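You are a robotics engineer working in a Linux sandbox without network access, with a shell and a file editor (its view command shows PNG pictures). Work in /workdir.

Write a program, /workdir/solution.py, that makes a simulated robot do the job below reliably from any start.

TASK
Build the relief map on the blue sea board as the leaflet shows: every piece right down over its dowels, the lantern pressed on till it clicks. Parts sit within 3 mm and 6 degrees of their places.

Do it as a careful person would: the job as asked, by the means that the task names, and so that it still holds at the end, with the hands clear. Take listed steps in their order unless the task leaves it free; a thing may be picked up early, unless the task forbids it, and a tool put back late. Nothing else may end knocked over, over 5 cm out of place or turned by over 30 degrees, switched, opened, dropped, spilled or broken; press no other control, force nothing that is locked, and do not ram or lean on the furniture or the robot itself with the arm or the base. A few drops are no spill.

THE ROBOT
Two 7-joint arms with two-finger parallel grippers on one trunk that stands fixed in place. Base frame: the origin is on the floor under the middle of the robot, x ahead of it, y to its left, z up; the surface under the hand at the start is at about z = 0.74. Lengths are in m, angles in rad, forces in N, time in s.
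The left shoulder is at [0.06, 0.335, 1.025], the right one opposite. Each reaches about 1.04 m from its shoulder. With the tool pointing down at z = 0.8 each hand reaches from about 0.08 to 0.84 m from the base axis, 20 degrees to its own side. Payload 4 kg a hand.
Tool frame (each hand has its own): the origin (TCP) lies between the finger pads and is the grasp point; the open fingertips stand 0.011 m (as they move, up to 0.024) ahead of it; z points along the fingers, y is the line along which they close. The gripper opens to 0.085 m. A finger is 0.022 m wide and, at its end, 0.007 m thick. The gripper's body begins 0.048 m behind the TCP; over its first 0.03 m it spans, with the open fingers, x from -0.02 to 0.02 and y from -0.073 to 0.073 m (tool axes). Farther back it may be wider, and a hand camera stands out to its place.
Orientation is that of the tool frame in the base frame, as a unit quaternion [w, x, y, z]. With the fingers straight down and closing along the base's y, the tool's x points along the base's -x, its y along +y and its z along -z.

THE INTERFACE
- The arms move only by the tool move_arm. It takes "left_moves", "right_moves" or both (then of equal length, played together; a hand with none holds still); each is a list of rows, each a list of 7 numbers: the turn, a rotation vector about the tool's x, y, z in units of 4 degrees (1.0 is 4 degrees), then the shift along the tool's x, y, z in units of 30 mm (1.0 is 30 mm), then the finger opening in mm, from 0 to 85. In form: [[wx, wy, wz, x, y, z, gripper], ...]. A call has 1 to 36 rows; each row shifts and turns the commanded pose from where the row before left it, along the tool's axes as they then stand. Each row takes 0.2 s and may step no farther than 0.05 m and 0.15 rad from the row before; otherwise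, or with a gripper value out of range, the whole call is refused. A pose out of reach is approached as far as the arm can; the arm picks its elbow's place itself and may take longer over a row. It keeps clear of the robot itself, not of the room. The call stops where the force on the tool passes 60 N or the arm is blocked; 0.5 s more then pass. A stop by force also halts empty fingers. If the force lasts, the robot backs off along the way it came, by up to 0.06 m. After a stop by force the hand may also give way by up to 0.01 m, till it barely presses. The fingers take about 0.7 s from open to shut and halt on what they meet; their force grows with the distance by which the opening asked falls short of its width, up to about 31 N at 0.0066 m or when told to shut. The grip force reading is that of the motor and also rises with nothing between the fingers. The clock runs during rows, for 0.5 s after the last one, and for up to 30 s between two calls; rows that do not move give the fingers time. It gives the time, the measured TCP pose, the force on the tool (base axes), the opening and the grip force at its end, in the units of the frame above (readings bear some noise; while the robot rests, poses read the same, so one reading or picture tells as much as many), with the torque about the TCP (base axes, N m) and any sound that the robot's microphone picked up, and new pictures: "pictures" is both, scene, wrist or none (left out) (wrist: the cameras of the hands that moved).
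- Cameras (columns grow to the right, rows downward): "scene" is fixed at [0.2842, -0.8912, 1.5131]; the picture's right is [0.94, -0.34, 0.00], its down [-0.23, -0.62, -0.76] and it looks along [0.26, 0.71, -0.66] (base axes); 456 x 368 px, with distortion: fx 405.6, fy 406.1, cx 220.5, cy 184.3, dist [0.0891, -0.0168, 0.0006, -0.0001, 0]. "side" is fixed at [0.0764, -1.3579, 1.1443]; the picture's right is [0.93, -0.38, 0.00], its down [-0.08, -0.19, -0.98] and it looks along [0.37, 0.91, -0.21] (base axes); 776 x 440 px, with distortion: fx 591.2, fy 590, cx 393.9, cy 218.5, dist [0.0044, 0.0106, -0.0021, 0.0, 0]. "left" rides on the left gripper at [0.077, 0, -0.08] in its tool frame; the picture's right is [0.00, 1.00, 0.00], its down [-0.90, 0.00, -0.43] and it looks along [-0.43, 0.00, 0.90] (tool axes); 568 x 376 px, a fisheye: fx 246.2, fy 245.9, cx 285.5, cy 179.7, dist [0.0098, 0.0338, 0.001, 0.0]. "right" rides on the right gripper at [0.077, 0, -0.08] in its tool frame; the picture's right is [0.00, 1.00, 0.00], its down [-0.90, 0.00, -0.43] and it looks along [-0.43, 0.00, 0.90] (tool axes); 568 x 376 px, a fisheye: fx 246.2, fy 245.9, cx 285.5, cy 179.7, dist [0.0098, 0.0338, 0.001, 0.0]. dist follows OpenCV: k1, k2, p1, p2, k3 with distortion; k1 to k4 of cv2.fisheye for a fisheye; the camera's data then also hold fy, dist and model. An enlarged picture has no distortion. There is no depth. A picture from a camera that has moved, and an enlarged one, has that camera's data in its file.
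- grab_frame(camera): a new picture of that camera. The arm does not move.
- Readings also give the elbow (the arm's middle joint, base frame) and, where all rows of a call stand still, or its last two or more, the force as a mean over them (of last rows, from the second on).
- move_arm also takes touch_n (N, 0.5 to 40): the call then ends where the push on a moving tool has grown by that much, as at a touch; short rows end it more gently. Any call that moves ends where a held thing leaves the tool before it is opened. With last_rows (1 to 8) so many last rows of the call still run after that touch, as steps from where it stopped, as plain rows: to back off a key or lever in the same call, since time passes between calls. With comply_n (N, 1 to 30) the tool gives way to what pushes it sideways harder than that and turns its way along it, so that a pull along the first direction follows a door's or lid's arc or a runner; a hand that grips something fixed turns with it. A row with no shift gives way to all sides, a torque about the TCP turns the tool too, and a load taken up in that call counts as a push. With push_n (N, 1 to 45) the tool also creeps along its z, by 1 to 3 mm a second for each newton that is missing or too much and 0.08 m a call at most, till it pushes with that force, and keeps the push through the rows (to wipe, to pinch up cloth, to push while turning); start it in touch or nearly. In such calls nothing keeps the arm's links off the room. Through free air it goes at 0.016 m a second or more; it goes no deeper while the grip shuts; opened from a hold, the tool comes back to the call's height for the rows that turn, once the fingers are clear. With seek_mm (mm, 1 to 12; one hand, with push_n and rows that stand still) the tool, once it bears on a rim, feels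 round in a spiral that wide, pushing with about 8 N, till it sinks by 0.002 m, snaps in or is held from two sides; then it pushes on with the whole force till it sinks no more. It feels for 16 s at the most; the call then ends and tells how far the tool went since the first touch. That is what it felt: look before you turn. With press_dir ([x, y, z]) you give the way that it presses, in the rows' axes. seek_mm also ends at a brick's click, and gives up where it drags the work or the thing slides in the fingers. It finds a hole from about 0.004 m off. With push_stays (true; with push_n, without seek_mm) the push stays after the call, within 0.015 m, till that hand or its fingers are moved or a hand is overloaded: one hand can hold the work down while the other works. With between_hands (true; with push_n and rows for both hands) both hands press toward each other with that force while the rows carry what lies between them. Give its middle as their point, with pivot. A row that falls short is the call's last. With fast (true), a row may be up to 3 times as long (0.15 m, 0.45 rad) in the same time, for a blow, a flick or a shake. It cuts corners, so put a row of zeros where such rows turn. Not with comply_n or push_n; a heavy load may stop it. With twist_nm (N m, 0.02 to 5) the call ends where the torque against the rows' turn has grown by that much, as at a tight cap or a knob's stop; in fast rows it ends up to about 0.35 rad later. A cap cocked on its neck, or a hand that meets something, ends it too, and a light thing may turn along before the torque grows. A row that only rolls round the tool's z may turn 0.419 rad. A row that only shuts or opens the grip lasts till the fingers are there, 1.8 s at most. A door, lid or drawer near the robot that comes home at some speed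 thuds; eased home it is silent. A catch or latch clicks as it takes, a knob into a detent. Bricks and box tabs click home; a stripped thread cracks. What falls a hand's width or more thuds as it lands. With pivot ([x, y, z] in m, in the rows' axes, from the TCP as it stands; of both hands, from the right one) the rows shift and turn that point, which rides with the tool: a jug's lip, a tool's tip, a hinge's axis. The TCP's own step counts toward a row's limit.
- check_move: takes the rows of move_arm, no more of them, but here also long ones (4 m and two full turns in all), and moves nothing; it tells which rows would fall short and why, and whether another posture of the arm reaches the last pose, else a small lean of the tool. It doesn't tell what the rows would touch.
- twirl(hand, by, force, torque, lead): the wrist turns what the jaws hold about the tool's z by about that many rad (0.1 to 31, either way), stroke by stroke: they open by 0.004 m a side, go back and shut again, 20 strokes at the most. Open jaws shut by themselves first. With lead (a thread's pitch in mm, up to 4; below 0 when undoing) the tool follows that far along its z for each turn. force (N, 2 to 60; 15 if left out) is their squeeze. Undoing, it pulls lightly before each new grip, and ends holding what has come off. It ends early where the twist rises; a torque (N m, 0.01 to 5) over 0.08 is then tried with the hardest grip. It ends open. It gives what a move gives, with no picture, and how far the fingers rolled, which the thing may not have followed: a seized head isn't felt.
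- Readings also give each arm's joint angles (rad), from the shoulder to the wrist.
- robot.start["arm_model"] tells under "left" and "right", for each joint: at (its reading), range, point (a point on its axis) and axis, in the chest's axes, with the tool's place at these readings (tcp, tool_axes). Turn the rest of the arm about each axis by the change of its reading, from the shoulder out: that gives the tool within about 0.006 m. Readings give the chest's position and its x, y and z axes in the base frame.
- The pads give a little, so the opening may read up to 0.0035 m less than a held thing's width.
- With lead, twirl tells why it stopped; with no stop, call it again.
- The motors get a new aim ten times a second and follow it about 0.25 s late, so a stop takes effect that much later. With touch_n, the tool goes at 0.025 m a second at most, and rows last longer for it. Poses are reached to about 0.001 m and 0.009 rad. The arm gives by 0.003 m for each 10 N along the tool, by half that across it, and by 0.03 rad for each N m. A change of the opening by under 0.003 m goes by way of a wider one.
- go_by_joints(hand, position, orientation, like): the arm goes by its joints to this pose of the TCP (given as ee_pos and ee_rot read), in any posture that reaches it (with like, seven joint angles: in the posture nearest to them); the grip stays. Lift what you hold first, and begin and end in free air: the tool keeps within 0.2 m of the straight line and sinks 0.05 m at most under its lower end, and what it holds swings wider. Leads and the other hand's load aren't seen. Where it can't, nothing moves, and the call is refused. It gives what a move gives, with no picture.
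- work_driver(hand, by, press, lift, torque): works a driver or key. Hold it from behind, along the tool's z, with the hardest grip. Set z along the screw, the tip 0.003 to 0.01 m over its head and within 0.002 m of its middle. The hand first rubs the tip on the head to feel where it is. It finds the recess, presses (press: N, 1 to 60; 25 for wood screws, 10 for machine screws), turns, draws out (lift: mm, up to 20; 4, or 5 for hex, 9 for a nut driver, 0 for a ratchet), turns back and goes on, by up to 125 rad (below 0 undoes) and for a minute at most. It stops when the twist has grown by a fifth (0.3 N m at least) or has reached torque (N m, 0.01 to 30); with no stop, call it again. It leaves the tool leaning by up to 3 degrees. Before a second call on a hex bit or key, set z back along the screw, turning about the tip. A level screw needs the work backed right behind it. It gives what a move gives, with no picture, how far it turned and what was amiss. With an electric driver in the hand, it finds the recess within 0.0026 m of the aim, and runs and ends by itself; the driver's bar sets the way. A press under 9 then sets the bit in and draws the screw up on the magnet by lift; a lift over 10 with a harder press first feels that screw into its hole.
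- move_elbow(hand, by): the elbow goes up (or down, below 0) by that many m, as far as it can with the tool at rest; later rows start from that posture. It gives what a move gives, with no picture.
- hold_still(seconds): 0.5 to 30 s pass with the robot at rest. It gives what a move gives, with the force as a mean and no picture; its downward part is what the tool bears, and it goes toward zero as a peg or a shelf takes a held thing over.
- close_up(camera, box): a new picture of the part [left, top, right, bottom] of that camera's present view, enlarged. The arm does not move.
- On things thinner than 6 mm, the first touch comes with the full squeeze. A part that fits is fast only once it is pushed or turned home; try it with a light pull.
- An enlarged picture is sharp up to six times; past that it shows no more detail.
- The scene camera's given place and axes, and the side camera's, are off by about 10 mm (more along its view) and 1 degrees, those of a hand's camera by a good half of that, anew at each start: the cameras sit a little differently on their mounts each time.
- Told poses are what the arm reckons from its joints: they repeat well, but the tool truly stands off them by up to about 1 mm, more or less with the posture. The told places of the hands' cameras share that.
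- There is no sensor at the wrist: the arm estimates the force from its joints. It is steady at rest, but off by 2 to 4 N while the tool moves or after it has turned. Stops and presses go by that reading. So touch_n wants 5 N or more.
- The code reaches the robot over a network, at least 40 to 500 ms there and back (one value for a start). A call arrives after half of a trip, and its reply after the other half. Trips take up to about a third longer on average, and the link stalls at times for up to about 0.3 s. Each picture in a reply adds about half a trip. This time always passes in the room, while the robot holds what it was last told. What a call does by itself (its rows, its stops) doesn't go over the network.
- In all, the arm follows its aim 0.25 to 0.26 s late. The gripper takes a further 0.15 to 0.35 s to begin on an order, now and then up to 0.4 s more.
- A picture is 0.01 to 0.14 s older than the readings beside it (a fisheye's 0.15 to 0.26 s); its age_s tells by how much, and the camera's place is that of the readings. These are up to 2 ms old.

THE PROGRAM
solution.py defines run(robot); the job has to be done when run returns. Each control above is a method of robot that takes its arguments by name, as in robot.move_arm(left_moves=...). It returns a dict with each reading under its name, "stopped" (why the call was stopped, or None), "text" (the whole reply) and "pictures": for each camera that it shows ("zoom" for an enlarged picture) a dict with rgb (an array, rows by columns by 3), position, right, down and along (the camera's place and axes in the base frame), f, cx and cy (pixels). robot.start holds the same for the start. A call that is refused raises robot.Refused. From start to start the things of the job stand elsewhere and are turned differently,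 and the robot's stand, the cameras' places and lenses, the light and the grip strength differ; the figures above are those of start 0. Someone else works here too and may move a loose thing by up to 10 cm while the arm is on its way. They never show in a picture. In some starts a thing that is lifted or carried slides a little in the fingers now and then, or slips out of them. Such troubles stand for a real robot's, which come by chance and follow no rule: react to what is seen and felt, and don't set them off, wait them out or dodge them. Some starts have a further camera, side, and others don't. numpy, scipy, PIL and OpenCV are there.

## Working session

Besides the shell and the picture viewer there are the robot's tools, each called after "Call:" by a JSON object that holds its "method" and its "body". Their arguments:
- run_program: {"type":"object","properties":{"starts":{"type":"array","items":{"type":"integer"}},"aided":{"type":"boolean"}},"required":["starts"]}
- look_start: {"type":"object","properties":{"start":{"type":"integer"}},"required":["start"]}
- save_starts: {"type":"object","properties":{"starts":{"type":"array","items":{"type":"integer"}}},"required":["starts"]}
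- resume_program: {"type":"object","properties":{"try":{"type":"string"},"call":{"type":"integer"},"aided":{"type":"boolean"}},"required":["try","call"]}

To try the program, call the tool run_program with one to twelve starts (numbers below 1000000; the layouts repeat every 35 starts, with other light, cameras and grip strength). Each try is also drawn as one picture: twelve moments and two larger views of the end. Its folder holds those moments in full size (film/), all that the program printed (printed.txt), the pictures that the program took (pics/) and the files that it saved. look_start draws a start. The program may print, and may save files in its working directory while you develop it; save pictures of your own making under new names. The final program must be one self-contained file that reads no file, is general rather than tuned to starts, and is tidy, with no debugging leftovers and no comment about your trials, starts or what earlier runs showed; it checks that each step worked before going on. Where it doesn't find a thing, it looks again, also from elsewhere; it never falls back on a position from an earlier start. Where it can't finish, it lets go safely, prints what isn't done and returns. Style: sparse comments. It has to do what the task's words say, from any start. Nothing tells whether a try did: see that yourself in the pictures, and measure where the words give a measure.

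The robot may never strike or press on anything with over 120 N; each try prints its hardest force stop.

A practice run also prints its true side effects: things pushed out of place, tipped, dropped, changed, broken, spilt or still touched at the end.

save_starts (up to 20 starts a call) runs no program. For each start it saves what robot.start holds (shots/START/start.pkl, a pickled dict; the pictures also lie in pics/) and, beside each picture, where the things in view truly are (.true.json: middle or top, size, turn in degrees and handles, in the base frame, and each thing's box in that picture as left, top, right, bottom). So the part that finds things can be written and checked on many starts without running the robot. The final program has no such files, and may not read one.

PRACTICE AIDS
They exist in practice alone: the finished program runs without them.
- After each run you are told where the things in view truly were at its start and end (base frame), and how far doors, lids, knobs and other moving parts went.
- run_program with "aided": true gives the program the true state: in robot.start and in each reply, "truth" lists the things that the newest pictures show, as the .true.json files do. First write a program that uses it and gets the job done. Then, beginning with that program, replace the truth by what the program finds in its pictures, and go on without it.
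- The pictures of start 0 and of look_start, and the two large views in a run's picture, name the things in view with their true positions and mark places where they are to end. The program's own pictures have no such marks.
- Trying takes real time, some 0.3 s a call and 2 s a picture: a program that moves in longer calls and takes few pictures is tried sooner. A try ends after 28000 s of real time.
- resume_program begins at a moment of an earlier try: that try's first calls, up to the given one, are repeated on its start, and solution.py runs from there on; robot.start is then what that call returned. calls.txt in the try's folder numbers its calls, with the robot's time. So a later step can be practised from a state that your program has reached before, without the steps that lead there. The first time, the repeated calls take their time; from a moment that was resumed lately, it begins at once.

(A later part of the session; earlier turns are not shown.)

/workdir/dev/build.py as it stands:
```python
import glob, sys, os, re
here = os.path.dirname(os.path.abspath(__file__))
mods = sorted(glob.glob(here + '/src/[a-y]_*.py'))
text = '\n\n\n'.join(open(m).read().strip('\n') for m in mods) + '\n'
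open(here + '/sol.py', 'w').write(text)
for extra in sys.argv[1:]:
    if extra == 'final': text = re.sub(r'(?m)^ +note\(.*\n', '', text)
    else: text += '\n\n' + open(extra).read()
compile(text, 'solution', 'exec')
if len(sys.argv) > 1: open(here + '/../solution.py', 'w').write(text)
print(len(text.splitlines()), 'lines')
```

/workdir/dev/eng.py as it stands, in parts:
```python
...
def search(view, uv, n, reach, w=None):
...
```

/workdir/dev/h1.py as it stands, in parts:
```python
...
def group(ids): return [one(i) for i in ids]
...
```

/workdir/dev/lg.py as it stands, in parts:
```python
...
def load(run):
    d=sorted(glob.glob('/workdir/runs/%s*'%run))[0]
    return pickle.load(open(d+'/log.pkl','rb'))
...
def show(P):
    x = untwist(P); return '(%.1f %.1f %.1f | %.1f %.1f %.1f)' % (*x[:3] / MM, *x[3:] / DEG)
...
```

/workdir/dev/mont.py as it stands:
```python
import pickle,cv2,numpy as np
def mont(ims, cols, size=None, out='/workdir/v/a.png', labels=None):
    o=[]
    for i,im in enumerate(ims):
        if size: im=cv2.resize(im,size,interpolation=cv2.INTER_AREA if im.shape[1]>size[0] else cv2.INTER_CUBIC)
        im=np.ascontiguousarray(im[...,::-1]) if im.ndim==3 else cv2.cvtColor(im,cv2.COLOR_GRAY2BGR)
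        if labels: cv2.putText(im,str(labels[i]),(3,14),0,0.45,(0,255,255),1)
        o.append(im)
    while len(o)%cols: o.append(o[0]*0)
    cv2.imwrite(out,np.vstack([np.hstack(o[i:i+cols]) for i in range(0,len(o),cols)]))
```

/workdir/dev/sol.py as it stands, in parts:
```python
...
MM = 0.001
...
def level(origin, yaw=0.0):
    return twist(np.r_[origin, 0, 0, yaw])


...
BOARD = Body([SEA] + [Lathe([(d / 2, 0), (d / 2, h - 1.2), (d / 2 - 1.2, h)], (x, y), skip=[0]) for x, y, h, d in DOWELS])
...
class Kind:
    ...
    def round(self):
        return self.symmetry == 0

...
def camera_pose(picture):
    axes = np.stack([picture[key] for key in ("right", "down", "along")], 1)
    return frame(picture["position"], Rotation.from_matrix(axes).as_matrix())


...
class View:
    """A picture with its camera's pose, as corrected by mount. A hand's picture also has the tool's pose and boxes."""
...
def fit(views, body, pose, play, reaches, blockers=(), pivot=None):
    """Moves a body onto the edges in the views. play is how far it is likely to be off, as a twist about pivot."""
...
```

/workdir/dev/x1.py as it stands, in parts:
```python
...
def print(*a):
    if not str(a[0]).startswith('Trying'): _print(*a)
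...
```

View /workdir/v/a.png

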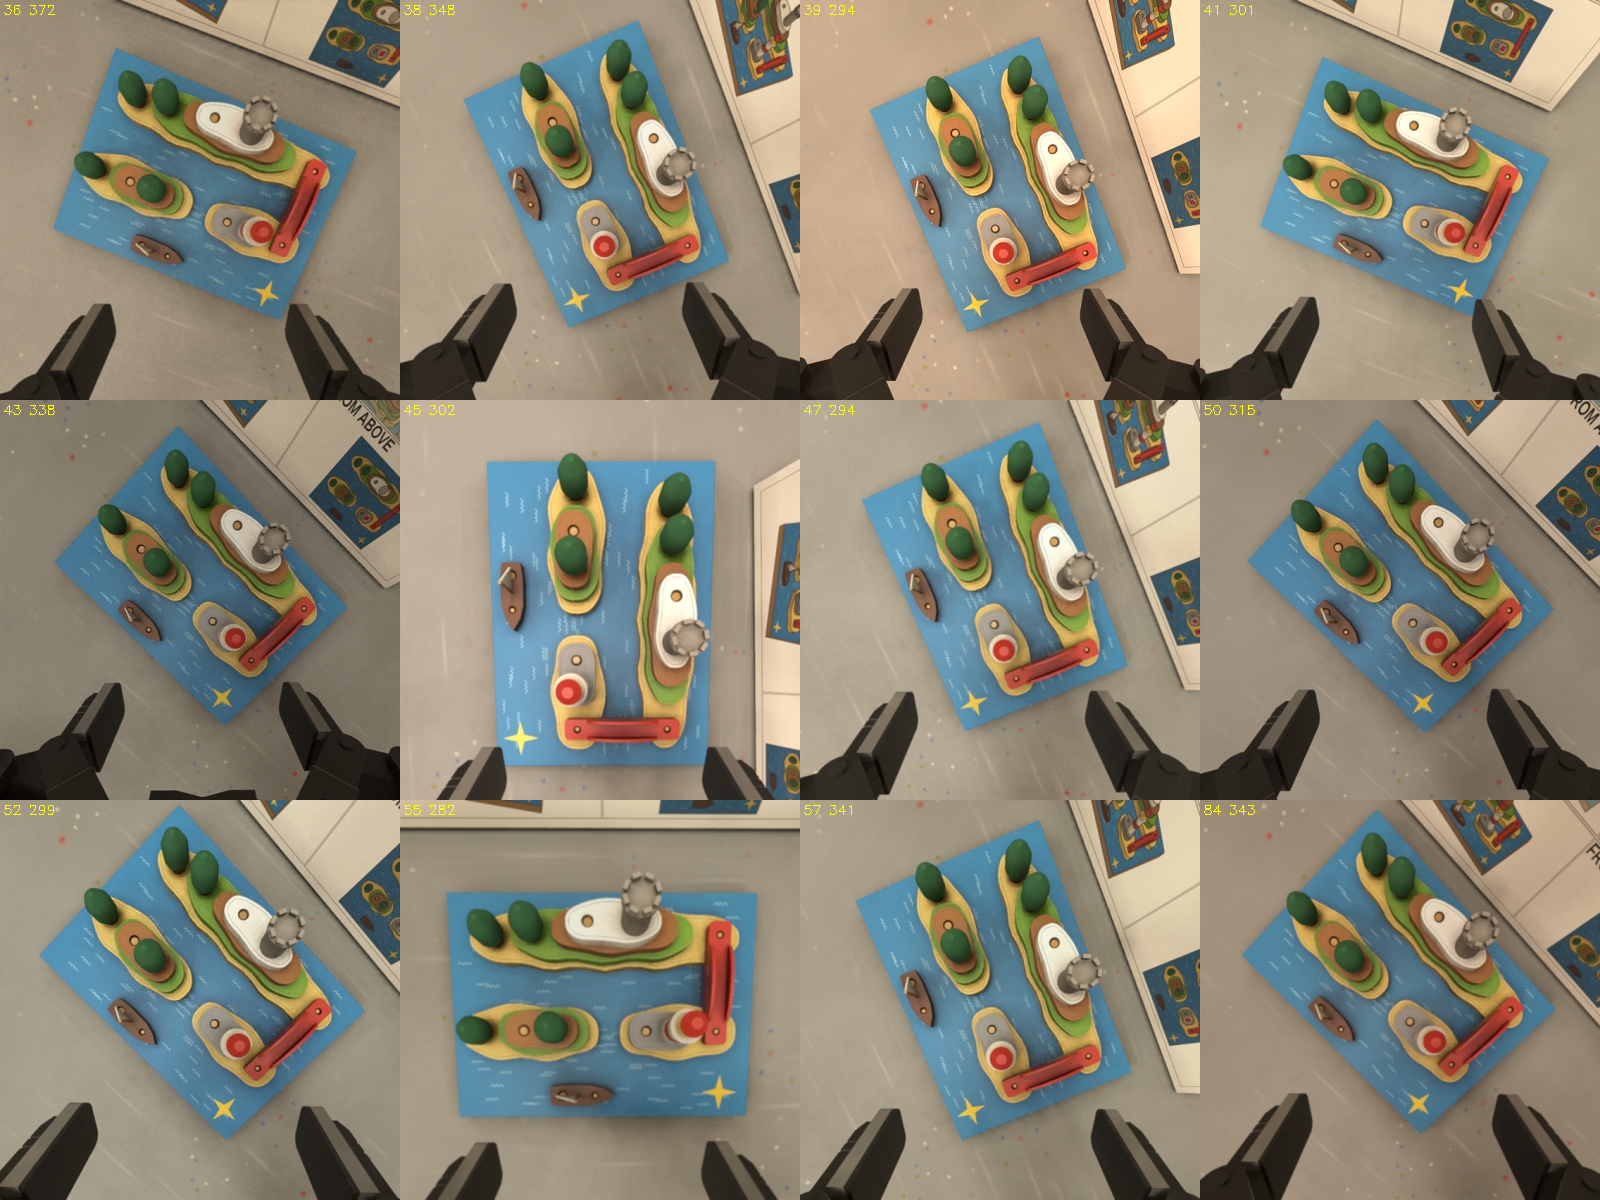

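```bash
cd /workdir/runs; head -5 019_start84/calls.txt | cut -c1-250; for d in 019_start*; do echo $d snaps: $(grep -c -i "snap\|click" $d/calls.txt) thuds: $(grep -c -i "thud" $d/calls.txt) stops: $(grep -c -i "stopped" $d/calls.txt); done; sed -n 60,115p 019_start84/calls.txt | cut -c1-170
```

```text
1 4.2 s go_by_joints
2 17.7 s go_by_joints
3 23.7 s move_arm
4 23.9 s close_up
5 28.5 s move_arm
019_start36 snaps: 0 thuds: 0 stops: 0
019_start38 snaps: 0 thuds: 0 stops: 0
019_start39 snaps: 0 thuds: 0 stops: 0
019_start41 snaps: 0 thuds: 0 stops: 0
019_start43 snaps: 0 thuds: 0 stops: 0
019_start45 snaps: 0 thuds: 0 stops: 0
019_start47 snaps: 0 thuds: 0 stops: 0
019_start50 snaps: 0 thuds: 0 stops: 0
019_start52 snaps: 0 thuds: 0 stops: 0
019_start55 snaps: 0 thuds: 0 stops: 0
019_start57 snaps: 0 thuds: 0 stops: 0
019_start84 snaps: 0 thuds: 0 stops: 0
60 159.5 s move_arm
61 161.0 s move_arm
62 163.1 s move_arm
63 163.3 s close_up
64 169.0 s move_arm
65 176.3 s move_arm
66 176.5 s close_up
67 180.2 s move_arm
68 182.4 s move_arm
69 188.4 s move_arm
70 188.6 s close_up
71 194.0 s move_arm
72 195.3 s move_arm
73 195.5 s close_up
74 198.9 s move_arm
75 200.2 s move_arm
76 200.4 s close_up
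77 205.8 s move_arm
78 207.3 s move_arm
79 210.1 s move_arm
80 210.2 s close_up
81 212.1 s move_arm
82 212.2 s close_up
83 217.7 s move_arm
84 217.8 s close_up
85 227.7 s move_arm
86 227.8 s close_up
87 231.1 s move_arm
88 231.2 s close_up
89 236.0 s move_arm
90 236.2 s close_up
91 249.5 s move_arm
92 249.7 s close_up
93 253.4 s move_arm
94 255.4 s move_arm
95 258.1 s move_arm
96 258.3 s close_up
97 261.2 s move_arm
98 262.7 s move_arm
99 264.8 s move_arm
100 268.1 s move_arm
101 268.3 s close_up
102 273.3 s move_arm
103 273.5 s close_up
104 276.7 s move_arm
105 276.9 s close_up
106 283.0 s move_arm
107 283.1 s close_up
108 295.9 s move_arm
109 296.1 s close_up
110 299.7 s move_arm
111 301.6 s move_arm
112 307.3 s move_arm
113 307.5 s close_up
114 312.1 s move_arm
115 313.6 s move_arm
```

View /workdir/runs/019_start84/film.png

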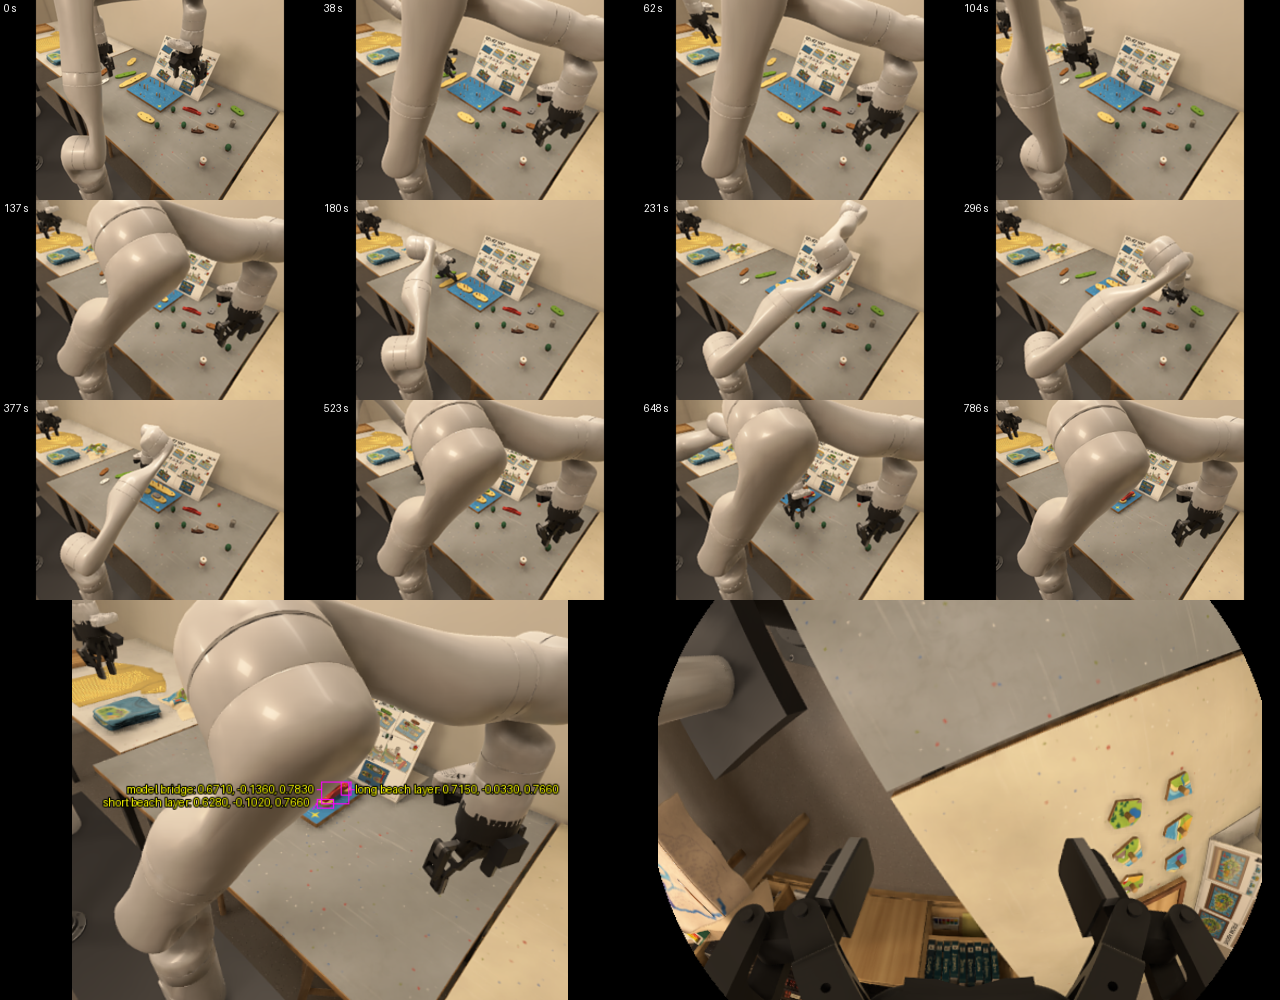

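```bash
cd /workdir/dev; cat > seq.py <<'EOF'
import sys, glob, cv2
from mont import mont
d='/workdir/runs/'+sys.argv[1]; a,b=int(sys.argv[2]),int(sys.argv[3])
fs=sorted(glob.glob(d+'/pics/*.png'),key=lambda s:int(s.split('/')[-1].split('_')[0]))
fs=[f for f in fs if a<=int(f.split('/')[-1].split('_')[0])<=b]
mont([cv2.imread(f)[...,::-1].copy() for f in fs],5,(320,320),labels=[f.split('/')[-1][:-4] for f in fs])
EOF
ls ../runs/019_start84/pics/*.png | xargs -n1 basename | tr '\n' ' ' | cut -c1-900; python seq.py 019_start84 78 135
```

```text
000_left.png 000_right.png 000_scene.png 000_side.png 006_zoom.png 008_zoom.png 011_zoom.png 014_zoom.png 017_zoom.png 020_left.png 023_zoom.png 024_zoom.png 025_zoom.png 026_zoom.png 029_zoom.png 031_zoom.png 032_zoom.png 036_zoom.png 039_zoom.png 042_zoom.png 044_zoom.png 047_right.png 050_zoom.png 051_zoom.png 053_zoom.png 056_zoom.png 058_zoom.png 064_zoom.png 069_zoom.png 073_zoom.png 078_zoom.png 083_zoom.png 087_zoom.png 092_zoom.png 096_zoom.png 099_zoom.png 104_zoom.png 106_zoom.png 109_zoom.png 111_zoom.png 114_zoom.png 116_zoom.png 119_zoom.png 123_zoom.png 129_zoom.png 131_zoom.png 134_zoom.png 136_zoom.png 139_zoom.png 143_zoom.png 148_zoom.png 150_zoom.png 159_zoom.png 161_zoom.png 170_zoom.png 172_zoom.png 177_zoom.png 181_zoom.png 184_zoom.png 189_zoom.png 193_zoom.png 197_zoom.png 201_zoom.png 206_zoom.png 209_zoom.png 214_zoom.png 218_zoom.png 221_zoom.png 226_zoom.png 
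```

View /workdir/v/a.png

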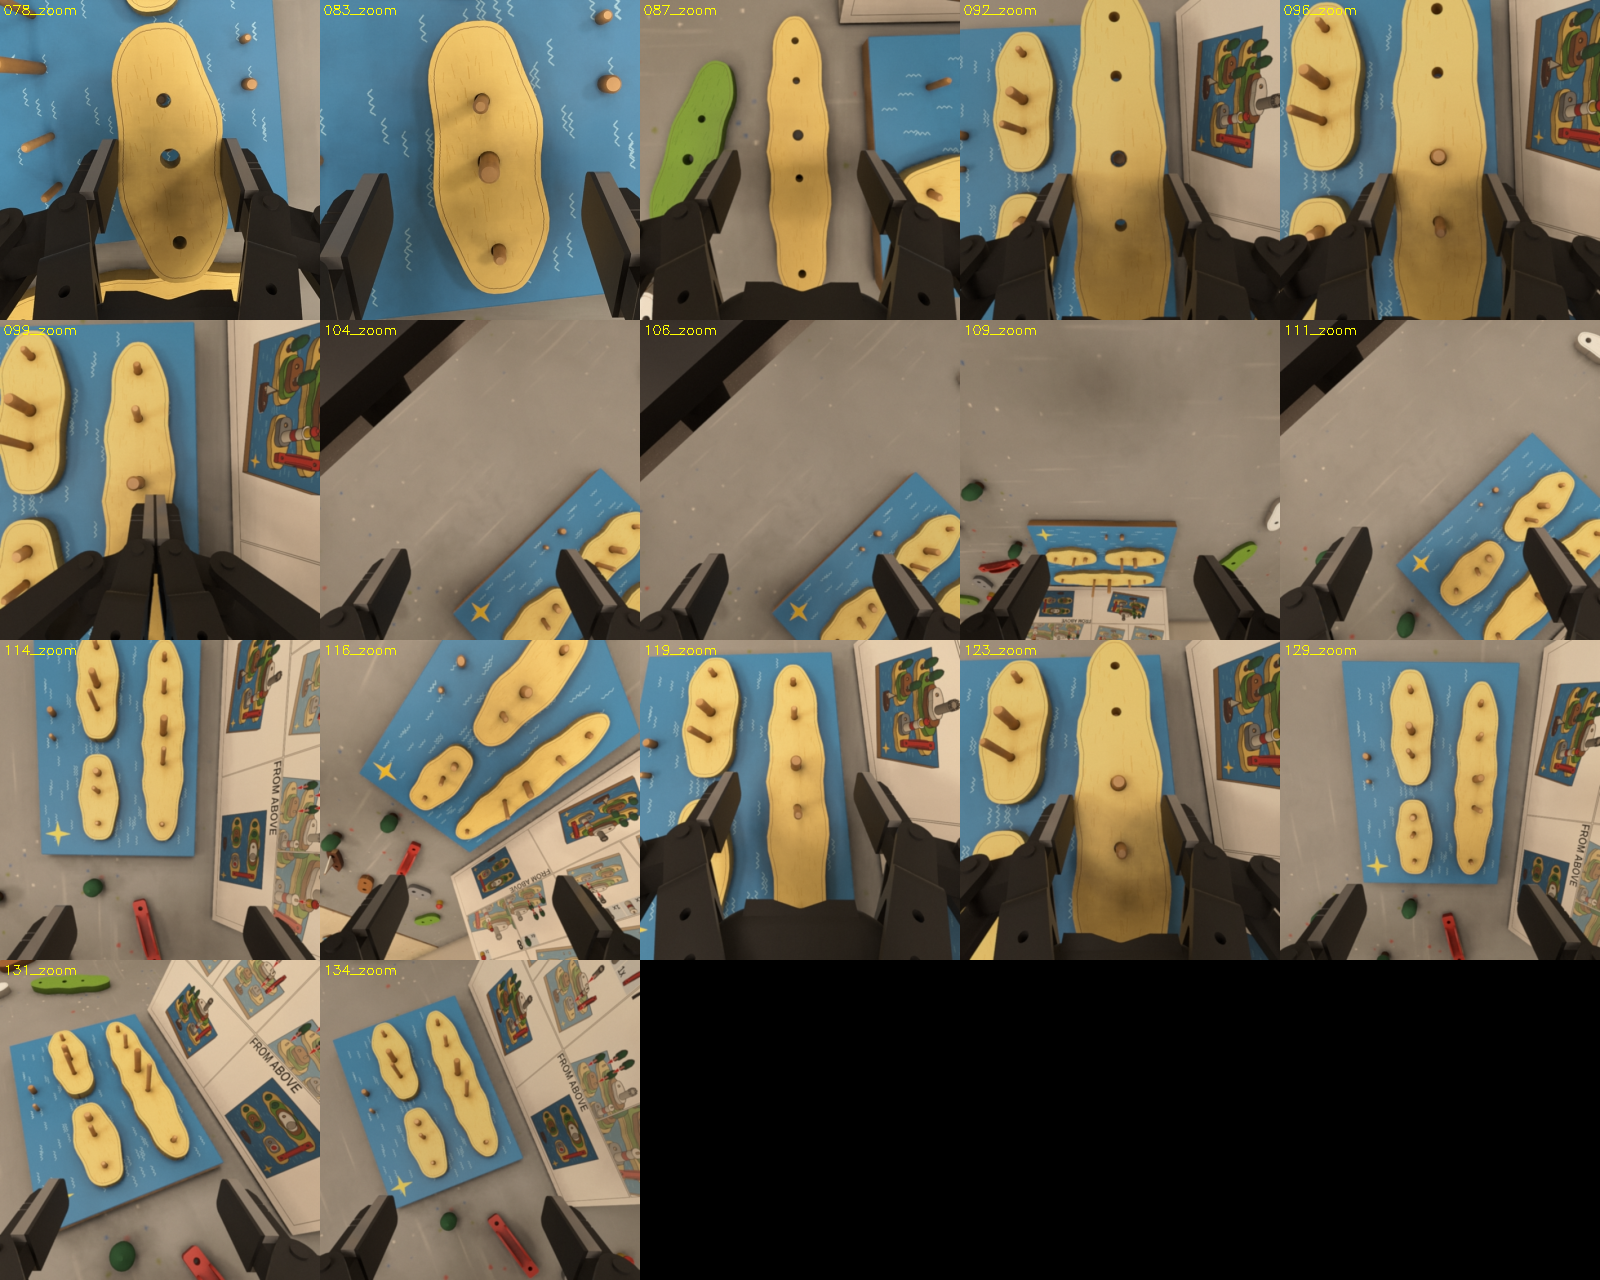

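```bash
cd /workdir/dev; export OMP_NUM_THREADS=1 OPENBLAS_NUM_THREADS=1; cat ../runs/019_start84/pics/099_zoom.json | tr -d '\n ' | cut -c1-500; echo; cat > bp.py <<'EOF'
import sys, json, glob
from lg import *
d='/workdir/runs/019_start84/pics/'
def V(n):
    j=json.load(open(d+'%03d_zoom.json'%n)); j['rgb']=cv2.imread(d+'%03d_zoom.png'%n)[...,::-1].copy()
    for k in ('position','right','down','along'): j[k]=np.array(j[k])
    return View(j,camera_pose(j))
for n in (6,8,11,14,36,39,42,83,92,96,99,104,106,109,111,114,116,119,129,131,134):
    v=V(n); best=None
    for dx in (0,-0.007,-0.014):
      for dy in (-0.005,0,0.005):
        m=fit([v],BOARD,level((0.667+dx,-0.03+dy,0.76),-np.pi/2),[0.01]*3+[0.02,0.02,0.03],np.array([8,5,3,2,1])*MM)
        if best is None or m.share>best.share: best=m
    print(n, 'eye',(v.eye*1000).round(), show(best.pose), round(best.share,2), best.count)
EOF
python bp.py; grep -h -i "grip\|width" ../runs/018_start60/notes.txt | head -24 | cut -c1-140
```

```text
{"position":[0.7295,-0.0154,0.9291],"right":[0.9995,-0.0247,-0.0191],"down":[-0.0257,-0.9982,-0.0538],"along":[-0.0177,0.0542,-0.9983],"f":353.6,"cx":268.1,"cy":266.1,"age_s":0.199}

6 eye [ 542.  -30. 1003.] (671.0 -34.2 756.0 | -0.2 -0.9 -90.0) 0.97 635
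8 eye [ 656.  -29. 1030.] (670.4 -27.2 754.2 | 0.7 0.1 -89.8) 0.92 636
11 eye [ 657.  -30. 1029.] (661.9 -27.3 753.8 | -0.5 1.1 -89.8) 0.95 635
14 eye [ 591.   37. 1014.] (668.7 -26.1 753.3 | 0.4 0.6 -89.6) 0.93 635
36 eye [ 573.  -30. 1012.] (660.8 -27.5 761.9 | 0.0 0.4 -90.0) 0.92 638
39 eye [ 667.  -30. 1029.] (668.6 -25.7 762.1 | 0.2 0.0 -90.0) 0.92 636
42 eye [ 666.  -30. 1029.] (666.8 -36.3 762.7 | -0.7 -0.2 -90.1) 0.93 621
83 eye [639.   0. 942.] (669.0 -29.2 753.8 | 1.7 -0.1 -90.0) 0.86 169
92 eye [727. -18. 955.] (667.2 -26.7 761.3 | 1.3 -0.1 -90.6) 0.31 467
96 eye [727. -20. 923.] (667.9 -27.1 762.5 | 0.9 0.0 -90.3) 0.38 349
99 eye [730. -15. 929.] (654.5 -27.5 763.3 | 0.2 0.1 -90.9) 0.56 409
104 eye [ 482.  -64. 1042.] (652.2 -26.1 764.4 | 0.4 0.2 -90.8) 0.77 333
106 eye [ 482.  -66. 1047.] (652.2 -26.1 764.3 | 0.4 0.1 -90.9) 0.76 355
109 eye [ 281.    9. 1038.] (646.7 -26.0 760.8 | 1.1 -0.8 -90.7) 0.77 633
111 eye [ 526.  -58. 1077.] (652.3 -26.3 764.1 | 0.2 0.3 -90.9) 0.68 566
114 eye [ 708. -158. 1078.] (655.0 -25.6 762.9 | 0.2 0.1 -90.9) 0.83 585
116 eye [ 585.   20. 1026.] (650.1 -23.5 761.2 | 0.2 0.3 -90.7) 0.8 597
119 eye [713. -38. 952.] (654.4 -28.1 764.0 | 0.2 0.0 -90.9) 0.66 503
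129 eye [ 666.  -29. 1060.] (655.4 -25.5 762.7 | 0.2 0.0 -90.9) 0.86 636
131 eye [ 640. -212.  988.] (654.8 -29.8 764.7 | 0.2 -0.1 -91.0) 0.77 624
134 eye [ 668. -169. 1063.] (656.0 -28.2 764.0 | 0.2 -0.1 -91.0) 0.87 632
[40] width 54.0 of 53.6 (-0.6 -0.5 -0.9 | -0.0 -0.4 0.3) [-1.2  0.7  0.8] None
[51] width 52.4 of 52.2 (0.3 -0.1 -1.0 | 0.4 -0.0 -0.1) [ 2.3 -0.8  1.1] None
[61] width 54.7 of 54.0 (0.2 0.6 -0.4 | -0.1 0.0 -0.0) [ 0.4  1.1 -0.2] None
[72] width 34.8 of 34.9 (0.4 0.2 0.1 | -0.0 -0.0 0.1) [-2.1  0.4 -1.5] None
[82] width 42.4 of 42.0 (-0.3 0.0 0.2 | 0.1 0.1 0.1) [-0.5  1.   1.3] None
[92] width 42.4 of 42.0 (0.1 0.1 -0.6 | 0.0 0.2 -0.4) [ 1.6 -0.3  3.7] None
[103] width 48.1 of 47.5 (0.1 -0.1 -0.4 | -0.2 -0.4 0.2) [ 1.  -0.4  0.5] None
[114] width 31.9 of 32.0 (0.7 0.1 -0.3 | -0.3 0.1 0.1) [ 1.5 -0.2 -1. ] None
[125] width 40.9 of 40.4 (0.6 -0.0 -1.2 | -0.1 0.1 0.1) [-1.8  1.2 -0.8] None
[136] width 22.0 of 21.7 (-0.3 0.3 -0.5 | 0.1 0.3 0.0) [-0.5 -1.3  1.2] None
[147] width 33.3 of 33.5 (-0.5 -0.0 -0.4 | -0.1 0.1 -0.3) [ 1.   0.  -0.6] None
[157] width 19.9 of 20.0 (-0.1 -0.3 -0.5 | 0.0 0.2 0.3) [ 1.4 -0.4  0.3] None
[168] width 25.3 of 26.0 (0.2 0.5 -0.2 | -0.3 0.0 -0.1) [ 2.  -0.9  2.2] None
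[179] width 26.4 of 27.0 (0.3 0.4 -0.4 | 0.2 -0.0 -0.1) [ 0.3 -0.1 -0.7] None
[189] width 24.9 of 25.0 (-0.2 -0.2 -0.1 | -0.2 0.1 -0.2) [-0.4 -1.  -0.7] None
[199] width 24.3 of 25.0 (-0.4 -0.8 -0.4 | -0.1 0.4 -0.1) [-2.8  1.7  0.6] None
[210] width 24.9 of 25.0 (-0.3 0.8 -1.5 | 0.1 -0.1 -0.3) [-0.7  2.8 -0.1] None
[220] width 24.9 of 25.0 (0.1 0.3 -0.7 | 0.4 0.0 0.0) [ 1.3  1.4 -0.2] None
[230] width 18.4 of 19.0 (-0.4 0.8 -0.0 | 0.1 0.0 -0.3) [-0.6 -2.3 -0.2] None
```

```bash
cd /workdir/dev; cat x_log.py; grep -h -i -B2 -A2 "slipped\|left the\|leaves" ../runs/018_start6[489]/notes.txt | cut -c1-260 | head -40; grep -n "note(" src/*.py | cut -c1-170
```

```text
import pickle, time
np.set_printoptions(precision=2, suppress=True, linewidth=200)
LOG = dict(views=[], calls=[])
T0 = time.time()
_look, _play = Arm.look, Arm.play
def look(self, points=None):
    if time.time() - T0 > 3600: raise TimeoutError
    v = _look(self, points)
    pic = dict(v.lens); pic['rgb'] = cv2.imencode('.png', pic['rgb'])[1]
    j = LOG.get('job'); b = j and j.bench
    state = b and dict(board=b.board, leaflets=b.leaflets, parts=[(p.kind.name, p.pose, p.lost, p.placed) for p in b.parts])
    LOG['views'].append(dict(pic=pic, arm=self.name, width=self.width, tool=self.pose, mount=self.mount, camera=self.camera, state=state, held=self.held if self.load else None, load=self.load and self.load.kind.name, n=LOG.get('n'), tag=LOG.get('tag'), ncall=len(LOG['calls']), t=self.reply['t']))
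    return v
def play(self, poses, **o):
    r = _play(self, poses, **o)
    LOG['calls'].append(dict(arm=self.name, n=len(poses), goal=poses[-1], pose=self.pose, o=o, r=r, text=self.reply['text'], tag=LOG.get('tag'), opening=self.opening, real=time.time() - T0, t=self.reply['t']))
    return r
Arm.look, Arm.play = look, play
def note(*a):
    line = ' '.join(map(str, ('[%d]' % LOG.get('n', 0),) + a))
    open('notes.txt', 'a').write(line + '\n')
    if a[0] in ('SETBACK', 'END') and a[1] != 'DROP' or a[0] == 'trouble' and 'slipped' not in line:
        LOG['said'] = LOG.get('said', 0) + 1
        if LOG['said'] < 5: print(line[:70])
def show(P):
    x = untwist(P); return '(%.1f %.1f %.1f | %.1f %.1f %.1f)' % (*x[:3] / MM, *x[3:] / DEG)
def count_calls(robot):
    for name in ('move_arm', 'close_up', 'grab_frame', 'go_by_joints', 'hold_still'):
        def wrapped(*a, _f=getattr(robot, name), **k):
            LOG['n'] = LOG.get('n', 0) + 1
            return _f(*a, **k)
        try: setattr(robot, name, wrapped)
        except Exception: pass
def dump():
    j = LOG.pop('job', None)
    if j and j.bench: LOG['end'] = dict(board=j.bench.board, leaflets=j.bench.leaflets, mounts={a.name: a.mount for a in j.arms}, parts=[(p.kind.name, p.pose, p.lost, p.placed) for p in j.bench.parts])
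    pickle.dump(LOG, open('log.pkl', 'wb'))
    print('real %.0f s, cpu %.0f s, %d calls, %d views' % (time.time() - T0, time.process_time(), len(LOG['calls']), len(LOG['views'])))
[128] width 40.7 of 40.4 (-0.6 0.6 -0.9 | 0.1 -0.1 -0.2) [-1.3  0.   0.2] None
[129] SETBACK DROP long hill [0.57 0.32 0.83] 346.7 False
[130] trouble the long hill slipped out
[136] examine long hill [0.5  0.35 0.74] 0.99 297 [0.5  0.35 0.75] tilt 0
[136] plan 0.1 direct
--
[63] width 54.8 of 54.0 (-0.5 -0.6 -0.2 | 0.3 -0.2 0.0) [-0.5 -1.2  0.1] None
[64] SETBACK DROP long beach [0.64 0.3  0.84] 155.4 False
[65] trouble the long beach slipped out
[71] examine long beach [0.64 0.33 0.73] 0.96 552 [0.63 0.33 0.75] tilt 0
[71] plan 0.1 direct
--
[115] width 32.0 of 32.1 (-0.4 -0.3 -0.7 | -0.2 -0.0 0.0) [-0.3 -1.6  0.8] None
[116] SETBACK DROP short hill [0.48 0.12 0.84] 290.9 False
[117] trouble the short hill slipped out
[123] examine short hill [0.39 0.08 0.75] 1.00 226 [0.39 0.08 0.75] tilt 0
[123] plan 0.0 direct
--
[148] width 22.0 of 21.7 (-0.4 -0.4 -1.3 | -0.0 -0.0 -0.1) [0.2 0.  2.3] None
[149] SETBACK DROP boat [ 0.67 -0.09  0.83] 375.7 False
[150] trouble the boat slipped out
[156] examine boat [ 0.74 -0.17  0.75] 0.90 383 [ 0.74 -0.15  0.75] tilt 90
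[156] rescue
--
[162] lay down [ 0.49 -0.32  0.75] lean 55 roll -0 tilt 17
[163] SETBACK DROP boat [ 0.62 -0.22  0.82] 419.1 False
[164] trouble the boat slipped out
[170] examine boat [ 0.63 -0.17  0.75] 0.92 393 [ 0.64 -0.18  0.75] tilt 90
[170] rescue
src/h_job.py:64:            note("SETBACK", "travel", stations is None, stopped[:40], show(inv(goal) @ arm.pose), arm.reading("joint angles"), goal[:3, 3], goal[:3, 2], a
src/h_job.py:79:            note("SETBACK", "DROP", arm.load.kind.name, arm.pose[:3, 3], arm.reply["t"], "thud" in arm.reply["text"])
src/h_job.py:133:            note("calibration", len(sightings), miss, board[:3, 3] / MM)
src/h_job.py:143:                    note("leaflet", show(inv(board) @ leaflets[0].pose), leaflets[0].share, leaflets[0].count)
src/h_job.py:147:        note("missing", [p.kind.name for p in bench.parts if p.lost])
src/h_job.py:158:            note("check board %.2f %d" % (match.share, match.count), show(inv(bench.board) @ match.pose))
src/h_job.py:178:                note("riddle", tint, middle, round(length / MM))
src/h_job.py:190:        note("examine", kind.name, point, "%.2f %d" % (match.share, match.count), apply(match.pose, kind.body.middle), "tilt %.0f" % (tilt_of(match.pose)
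src/h_job.py:226:        note("take", arm.name, "lean %.0f roll %.0f" % (np.arcsin(tool[2, 0]) / DEG, np.arcsin(tool[2, 1]) / DEG), "moved", show(inv(before) @ part.pose)
src/h_job.py:241:        note("width %.1f of %.1f" % (arm.width / MM, pick.grasp.width / MM), show(inv(tool) @ arm.pose), arm.reading("wrist_force"), reached)
src/h_job.py:259:        note("  hoisted, board %.2f %d" % (board.share, board.count), show(inv(bench.board) @ board.pose))
src/h_job.py:278:        note("dragged", shift, arm.pose[:3, 3] - start[:3, 3], arm.reading("wrist_force"))
src/h_job.py:289:        note("shoved", shift, arm.pose[:3, 3] - tool[:3, 3], arm.reading("wrist_force"), arm.reply["stopped"])
src/h_job.py:299:        note("  hold %.2f %d" % (hold.share, hold.count), show(inv(guess) @ hold.pose))
src/h_job.py:313:        note("  board %.2f %d" % (board.share, board.count), show(inv(bench.board) @ board.pose))
src/h_job.py:320:            note("  lighthouse %.2f %d" % (match.share, match.count), (match.pose[:3, 3] - goal[:3, 3]) / MM)
src/h_job.py:343:            note("  off", show(off), "down", (arm.reply["stopped"] or "")[:18], show(inv(goal) @ arm.pose @ arm.held), arm.reading("wrist_force"))
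src/h_job.py:353:                note("SETBACK", "second press", clicked)
src/h_job.py:364:        note("  set", part.kind.name, "%.2f %d" % (there.share, there.count), show(inv(goal) @ there.pose), "board %.2f %d" % (board.share, board.count),
src/h_job.py:380:        note("put down", seat[:3, 3], show(inv(seat) @ arm.pose))
src/h_job.py:393:            note("lay down", put.pose[:3, 3], "lean %.0f roll %.0f tilt %.0f" % (np.arcsin(put.tool[2, 0]) / DEG, np.arcsin(put.tool[2, 1]) / DEG, tilt_o
src/h_job.py:417:                note("plan %.1f" % _, "direct" if put.pose is goal else "staged")
src/h_job.py:428:            note("rescue")
src/h_job.py:501:                note("trouble", trouble)
src/h_job.py:518:            note("SETBACK", "doubt", part.kind.name)
src/h_job.py:535:                    note("==", LEAFLET_ORDER[index][0].name)
```

```bash
cd /workdir/dev; cat x1.py; cat > sl.py <<'EOF'
from lg import *
import collections
cnt=collections.Counter()
for d in sorted(glob.glob('/workdir/runs/01[2-8]_start*')):
    try: L=pickle.load(open(d+'/log.pkl','rb'))
    except Exception: continue
    for i,c in enumerate(L['calls']):
        r=c['r']
        if r: cnt[r[:38]]+=1
        if r and d[-11:-8]=='018' and ('left the' in r or 'held' in r or 'slip' in r):
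            import re
            w=re.search(c['arm']+r'_grip_width: ([\d.]+)',c['text'])
            print(d[-11:], i, r[:120], 'width', w and w.group(1), c['o'])
for k,v in cnt.most_common(12): print(v,k)
EOF
python sl.py
```

```text
_run, _Job = run, Job.__init__
def _init(self, robot):
    _Job(self, robot); LOG['job'] = self
Job.__init__ = _init
_print = print
def print(*a):
    if not str(a[0]).startswith('Trying'): _print(*a)
def run(robot):
    count_calls(robot)
    try: _run(robot)
    except TimeoutError: _print('cut by the practice time cap')
    finally: dump()
018_start64 80 stopped in row 8 (left hand): the held thing left the tool; the commanded pose is now the measured one width 0.0 {}
018_start68 34 stopped in row 3 (left hand): the held thing left the tool; the commanded pose is now the measured one width 0.0144 {}
018_start69 34 stopped in row 7 (left hand): the held thing left the tool; the commanded pose is now the measured one width 0.0 {}
018_start69 70 stopped in row 10 (left hand): the held thing left the tool; the commanded pose is now the measured one width 0.0 {}
018_start69 93 stopped in row 12 (right hand): the held thing left the tool; the commanded pose is now the measured one width 0.0 {}
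018_start69 102 stopped in row 13 (right hand): the held thing left the tool; the commanded pose is now the measured one width 0.0 {}
51 fell short
11 stopped in row 15 (left hand): the for
9 stopped in row 14 (right hand): the fo
8 stopped in row 10 (left hand): the for
6 stopped in row 11 (right hand): the fo
6 stopped in row 8 (left hand): the held
6 stopped in row 10 (right hand): the fo
5 stopped in row 14 (left hand): the for
4 stopped in row 12 (left hand): the for
4 stopped in row 15 (right hand): the fo
4 stopped in row 9 (left hand): the forc
4 stopped in row 16 (right hand): the fo
```

```bash
cd /workdir/dev; python build.py x_log.py x1.py
```

```text
2188 lines
```

Call:
{"method": "run_program", "body": {"starts": [84,43,36,45]}}

```text
start 84: the program ran to its end; ended at 704 s after 262 calls; force stops 0; side effects: none; picture: runs/020_start84/film.png
truly, at the start (base frame, m): long beach layer middle [0.677, 0.185, 0.746], turned 180.0 degrees; middle beach layer middle [0.846, 0.401, 0.746], turned 25.0 degrees; short beach layer middle [0.469, -0.151, 0.746], turned 94.0 degrees; long grass layer middle [0.684, 0.28, 0.746], turned -19.0 degrees; short grass layer middle [0.875, -0.489, 0.746], turned 70.0 degrees; rock layer middle [0.775, -0.383, 0.746], turned 10.0 degrees; long hill layer middle [0.598, 0.427, 0.746], turned -154.0 degrees; short hill layer middle [0.665, -0.45, 0.746], turned 111.0 degrees; snow layer middle [0.523, 0.314, 0.746], turned 12.0 degrees; model tree middle [0.461, -0.244, 0.762], turned 54.0 degrees; model tree middle [0.615, -0.226, 0.762], turned 172.0 degrees; model tree middle [0.559, -0.342, 0.762], turned 150.0 degrees; model tree middle [0.587, -0.572, 0.762], turned 27.0 degrees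; castle tower middle [0.743, -0.52, 0.761], turned -102.0 degrees; model lighthouse middle [0.435, -0.532, 0.768], turned 5.0 degrees; model bridge middle [0.692, -0.302, 0.751], turned 104.0 degrees
truly, at the end (base frame, m): long beach layer middle [0.729, -0.033, 0.766], turned -90.0 degrees; middle beach layer middle [0.643, 0.039, 0.766], turned -90.0 degrees; short beach layer middle [0.643, -0.102, 0.766], turned -90.0 degrees; long grass layer middle [0.729, -0.031, 0.778], turned -90.0 degrees; short grass layer middle [0.643, 0.025, 0.778], turned -90.0 degrees; rock layer middle [0.643, -0.084, 0.778], turned -90.0 degrees; long hill layer middle [0.729, -0.041, 0.79], turned -90.0 degrees; short hill layer middle [0.643, 0.025, 0.79], turned -91.0 degrees; snow layer middle [0.73, -0.04, 0.802], turned -90.0 degrees; model tree middle [0.729, 0.069, 0.794], turned 84.0 degrees; model tree middle [0.643, 0.084, 0.794], turned -161.0 degrees; model tree middle [0.643, 0.011, 0.818], turned -175.0 degrees; model tree middle [0.729, 0.032, 0.806], turned 74.0 degrees; castle tower middle [0.729, -0.057, 0.829], turned -58.0 degrees; model lighthouse middle [0.643, -0.094, 0.812], turned 49.0 degrees; model bridge middle [0.686, -0.137, 0.783], turned 180.0 degrees
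The relief map is built.
real 1090 s, cpu 57 s, 179 calls, 80 views

start 43: the program ran to its end; ended at 651 s after 267 calls; force stops 0; side effects: none; picture: runs/020_start43/film.png
truly, at the start (base frame, m): long beach layer middle [0.622, 0.327, 0.746], turned -177.0 degrees; middle beach layer middle [0.555, 0.6, 0.746], turned 74.0 degrees; short beach layer middle [0.426, -0.245, 0.746], turned -83.0 degrees; long grass layer middle [0.65, 0.407, 0.746], turned -178.0 degrees; short grass layer middle [0.734, -0.344, 0.746], turned -128.0 degrees; rock layer middle [0.384, -0.083, 0.746], turned 58.0 degrees; long hill layer middle [0.871, 0.495, 0.746], turned -52.0 degrees; short hill layer middle [0.857, -0.225, 0.746], turned -166.0 degrees; snow layer middle [0.338, 0.392, 0.746], turned 50.0 degrees; model tree middle [0.544, -0.118, 0.762], turned 82.0 degrees; model tree middle [0.738, -0.184, 0.762], turned -39.0 degrees; model tree middle [0.611, -0.232, 0.762], turned 93.0 degrees; model tree middle [0.422, 0.003, 0.762], turned -75.0 degrees; castle tower middle [0.453, 0.122, 0.761], turned 51.0 degrees; model lighthouse middle [0.691, -0.106, 0.768], turned 79.0 degrees; model bridge middle [0.8, -0.089, 0.751], turned -173.0 degrees
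truly, at the end (base frame, m): long beach layer middle [0.679, 0.118, 0.766], turned -90.0 degrees; middle beach layer middle [0.593, 0.19, 0.766], turned -90.0 degrees; short beach layer middle [0.593, 0.047, 0.766], turned -91.0 degrees; long grass layer middle [0.679, 0.119, 0.778], turned -90.0 degrees; short grass layer middle [0.592, 0.175, 0.778], turned -90.0 degrees; rock layer middle [0.593, 0.067, 0.778], turned -90.0 degrees; long hill layer middle [0.679, 0.11, 0.79], turned -90.0 degrees; short hill layer middle [0.593, 0.174, 0.79], turned -90.0 degrees; snow layer middle [0.679, 0.11, 0.802], turned -90.0 degrees; model tree middle [0.679, 0.181, 0.806], turned 112.0 degrees; model tree middle [0.594, 0.161, 0.818], turned -11.0 degrees; model tree middle [0.593, 0.233, 0.794], turned 49.0 degrees; model tree middle [0.679, 0.22, 0.794], turned -45.0 degrees; castle tower middle [0.679, 0.094, 0.829], turned 51.0 degrees; model lighthouse middle [0.593, 0.056, 0.812], turned 97.0 degrees; model bridge middle [0.636, 0.014, 0.783], turned 180.0 degrees
[135] trouble the long hill is not where it was
The relief map is built.
real 1047 s, cpu 57 s, 180 calls, 83 views

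start 36: the program ran to its end; ended at 905 s after 316 calls; force stops 0; side effects: none; picture: runs/020_start36/film.png
truly, at the start (base frame, m): long beach layer middle [0.628, 0.379, 0.746], turned -178.0 degrees; middle beach layer middle [0.47, 0.564, 0.746], turned 89.0 degrees; short beach layer middle [0.41, 0.18, 0.746], turned 49.0 degrees; long grass layer middle [0.632, 0.499, 0.746], turned -9.0 degrees; short grass layer middle [0.551, -0.129, 0.746], turned -83.0 degrees; rock layer middle [0.574, -0.22, 0.746], turned 150.0 degrees; long hill layer middle [0.857, 0.537, 0.746], turned -137.0 degrees; short hill layer middle [0.391, 0.067, 0.746], turned -163.0 degrees; snow layer middle [0.379, 0.296, 0.746], turned -146.0 degrees; model tree middle [0.69, -0.255, 0.762], turned 47.0 degrees; model tree middle [0.492, -0.1, 0.762], turned -37.0 degrees; model tree middle [0.856, -0.255, 0.762], turned -117.0 degrees; model tree middle [0.708, -0.028, 0.762], turned -25.0 degrees; castle tower middle [0.689, -0.333, 0.761], turned -38.0 degrees; model lighthouse middle [0.637, -0.218, 0.768], turned 92.0 degrees; model bridge middle [0.824, -0.075, 0.751], turned -176.0 degrees
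truly, at the end (base frame, m): long beach layer middle [0.679, 0.167, 0.766], turned -90.0 degrees; middle beach layer middle [0.593, 0.24, 0.766], turned -90.0 degrees; short beach layer middle [0.593, 0.098, 0.766], turned -90.0 degrees; long grass layer middle [0.679, 0.17, 0.778], turned -90.0 degrees; short grass layer middle [0.592, 0.225, 0.778], turned -90.0 degrees; rock layer middle [0.593, 0.116, 0.778], turned -90.0 degrees; long hill layer middle [0.679, 0.16, 0.79], turned -90.0 degrees; short hill layer middle [0.593, 0.225, 0.79], turned -90.0 degrees; snow layer middle [0.68, 0.16, 0.802], turned -90.0 degrees; model tree middle [0.592, 0.211, 0.818], turned 90.0 degrees; model tree middle [0.679, 0.27, 0.794], turned -5.0 degrees; model tree middle [0.593, 0.284, 0.794], turned -76.0 degrees; model tree middle [0.679, 0.232, 0.806], turned 78.0 degrees; castle tower middle [0.679, 0.144, 0.829], turned -34.0 degrees; model lighthouse middle [0.593, 0.106, 0.812], turned 93.0 degrees; model bridge middle [0.636, 0.064, 0.783], turned -1.0 degrees
[204] trouble there is no room round the bridge
[235] trouble the lighthouse is not where it was
[310] SETBACK second press True
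The relief map is built.
real 1320 s, cpu 121 s, 207 calls, 105 views

start 45: the program ran to its end; ended at 590 s after 228 calls; force stops 0; side effects: none; picture: runs/020_start45/film.png
truly, at the start (base frame, m): long beach layer middle [0.627, 0.385, 0.746], turned -180.0 degrees; middle beach layer middle [0.311, 0.367, 0.746], turned 143.0 degrees; short beach layer middle [0.411, 0.076, 0.746], turned -73.0 degrees; long grass layer middle [0.87, 0.437, 0.746], turned 146.0 degrees; short grass layer middle [0.486, -0.358, 0.746], turned -69.0 degrees; rock layer middle [0.698, -0.287, 0.746], turned -162.0 degrees; long hill layer middle [0.633, 0.53, 0.746], turned -29.0 degrees; short hill layer middle [0.654, -0.067, 0.746], turned 171.0 degrees; snow layer middle [0.558, 0.647, 0.746], turned 57.0 degrees; model tree middle [0.773, -0.268, 0.762], turned 148.0 degrees; model tree middle [0.603, -0.206, 0.762], turned 98.0 degrees; model tree middle [0.471, -0.045, 0.762], turned 126.0 degrees; model tree middle [0.666, -0.145, 0.762], turned 26.0 degrees; castle tower middle [0.358, -0.103, 0.761], turned -33.0 degrees; model lighthouse middle [0.874, -0.218, 0.768], turned -20.0 degrees; model bridge middle [0.511, -0.151, 0.751], turned -80.0 degrees
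truly, at the end (base frame, m): long beach layer middle [0.679, 0.167, 0.766], turned -90.0 degrees; middle beach layer middle [0.594, 0.24, 0.766], turned -90.0 degrees; short beach layer middle [0.593, 0.098, 0.766], turned -90.0 degrees; long grass layer middle [0.679, 0.17, 0.778], turned -90.0 degrees; short grass layer middle [0.593, 0.225, 0.778], turned -90.0 degrees; rock layer middle [0.593, 0.116, 0.778], turned -90.0 degrees; long hill layer middle [0.679, 0.159, 0.79], turned -90.0 degrees; short hill layer middle [0.593, 0.225, 0.79], turned -90.0 degrees; snow layer middle [0.68, 0.161, 0.802], turned -90.0 degrees; model tree middle [0.593, 0.21, 0.818], turned -164.0 degrees; model tree middle [0.679, 0.232, 0.806], turned -158.0 degrees; model tree middle [0.679, 0.269, 0.794], turned 169.0 degrees; model tree middle [0.593, 0.284, 0.794], turned -4.0 degrees; castle tower middle [0.679, 0.144, 0.829], turned 12.0 degrees; model lighthouse middle [0.593, 0.106, 0.812], turned -2.0 degrees; model bridge middle [0.636, 0.063, 0.783], turned 0.0 degrees
The relief map is built.
real 970 s, cpu 52 s, 152 calls, 74 views
```

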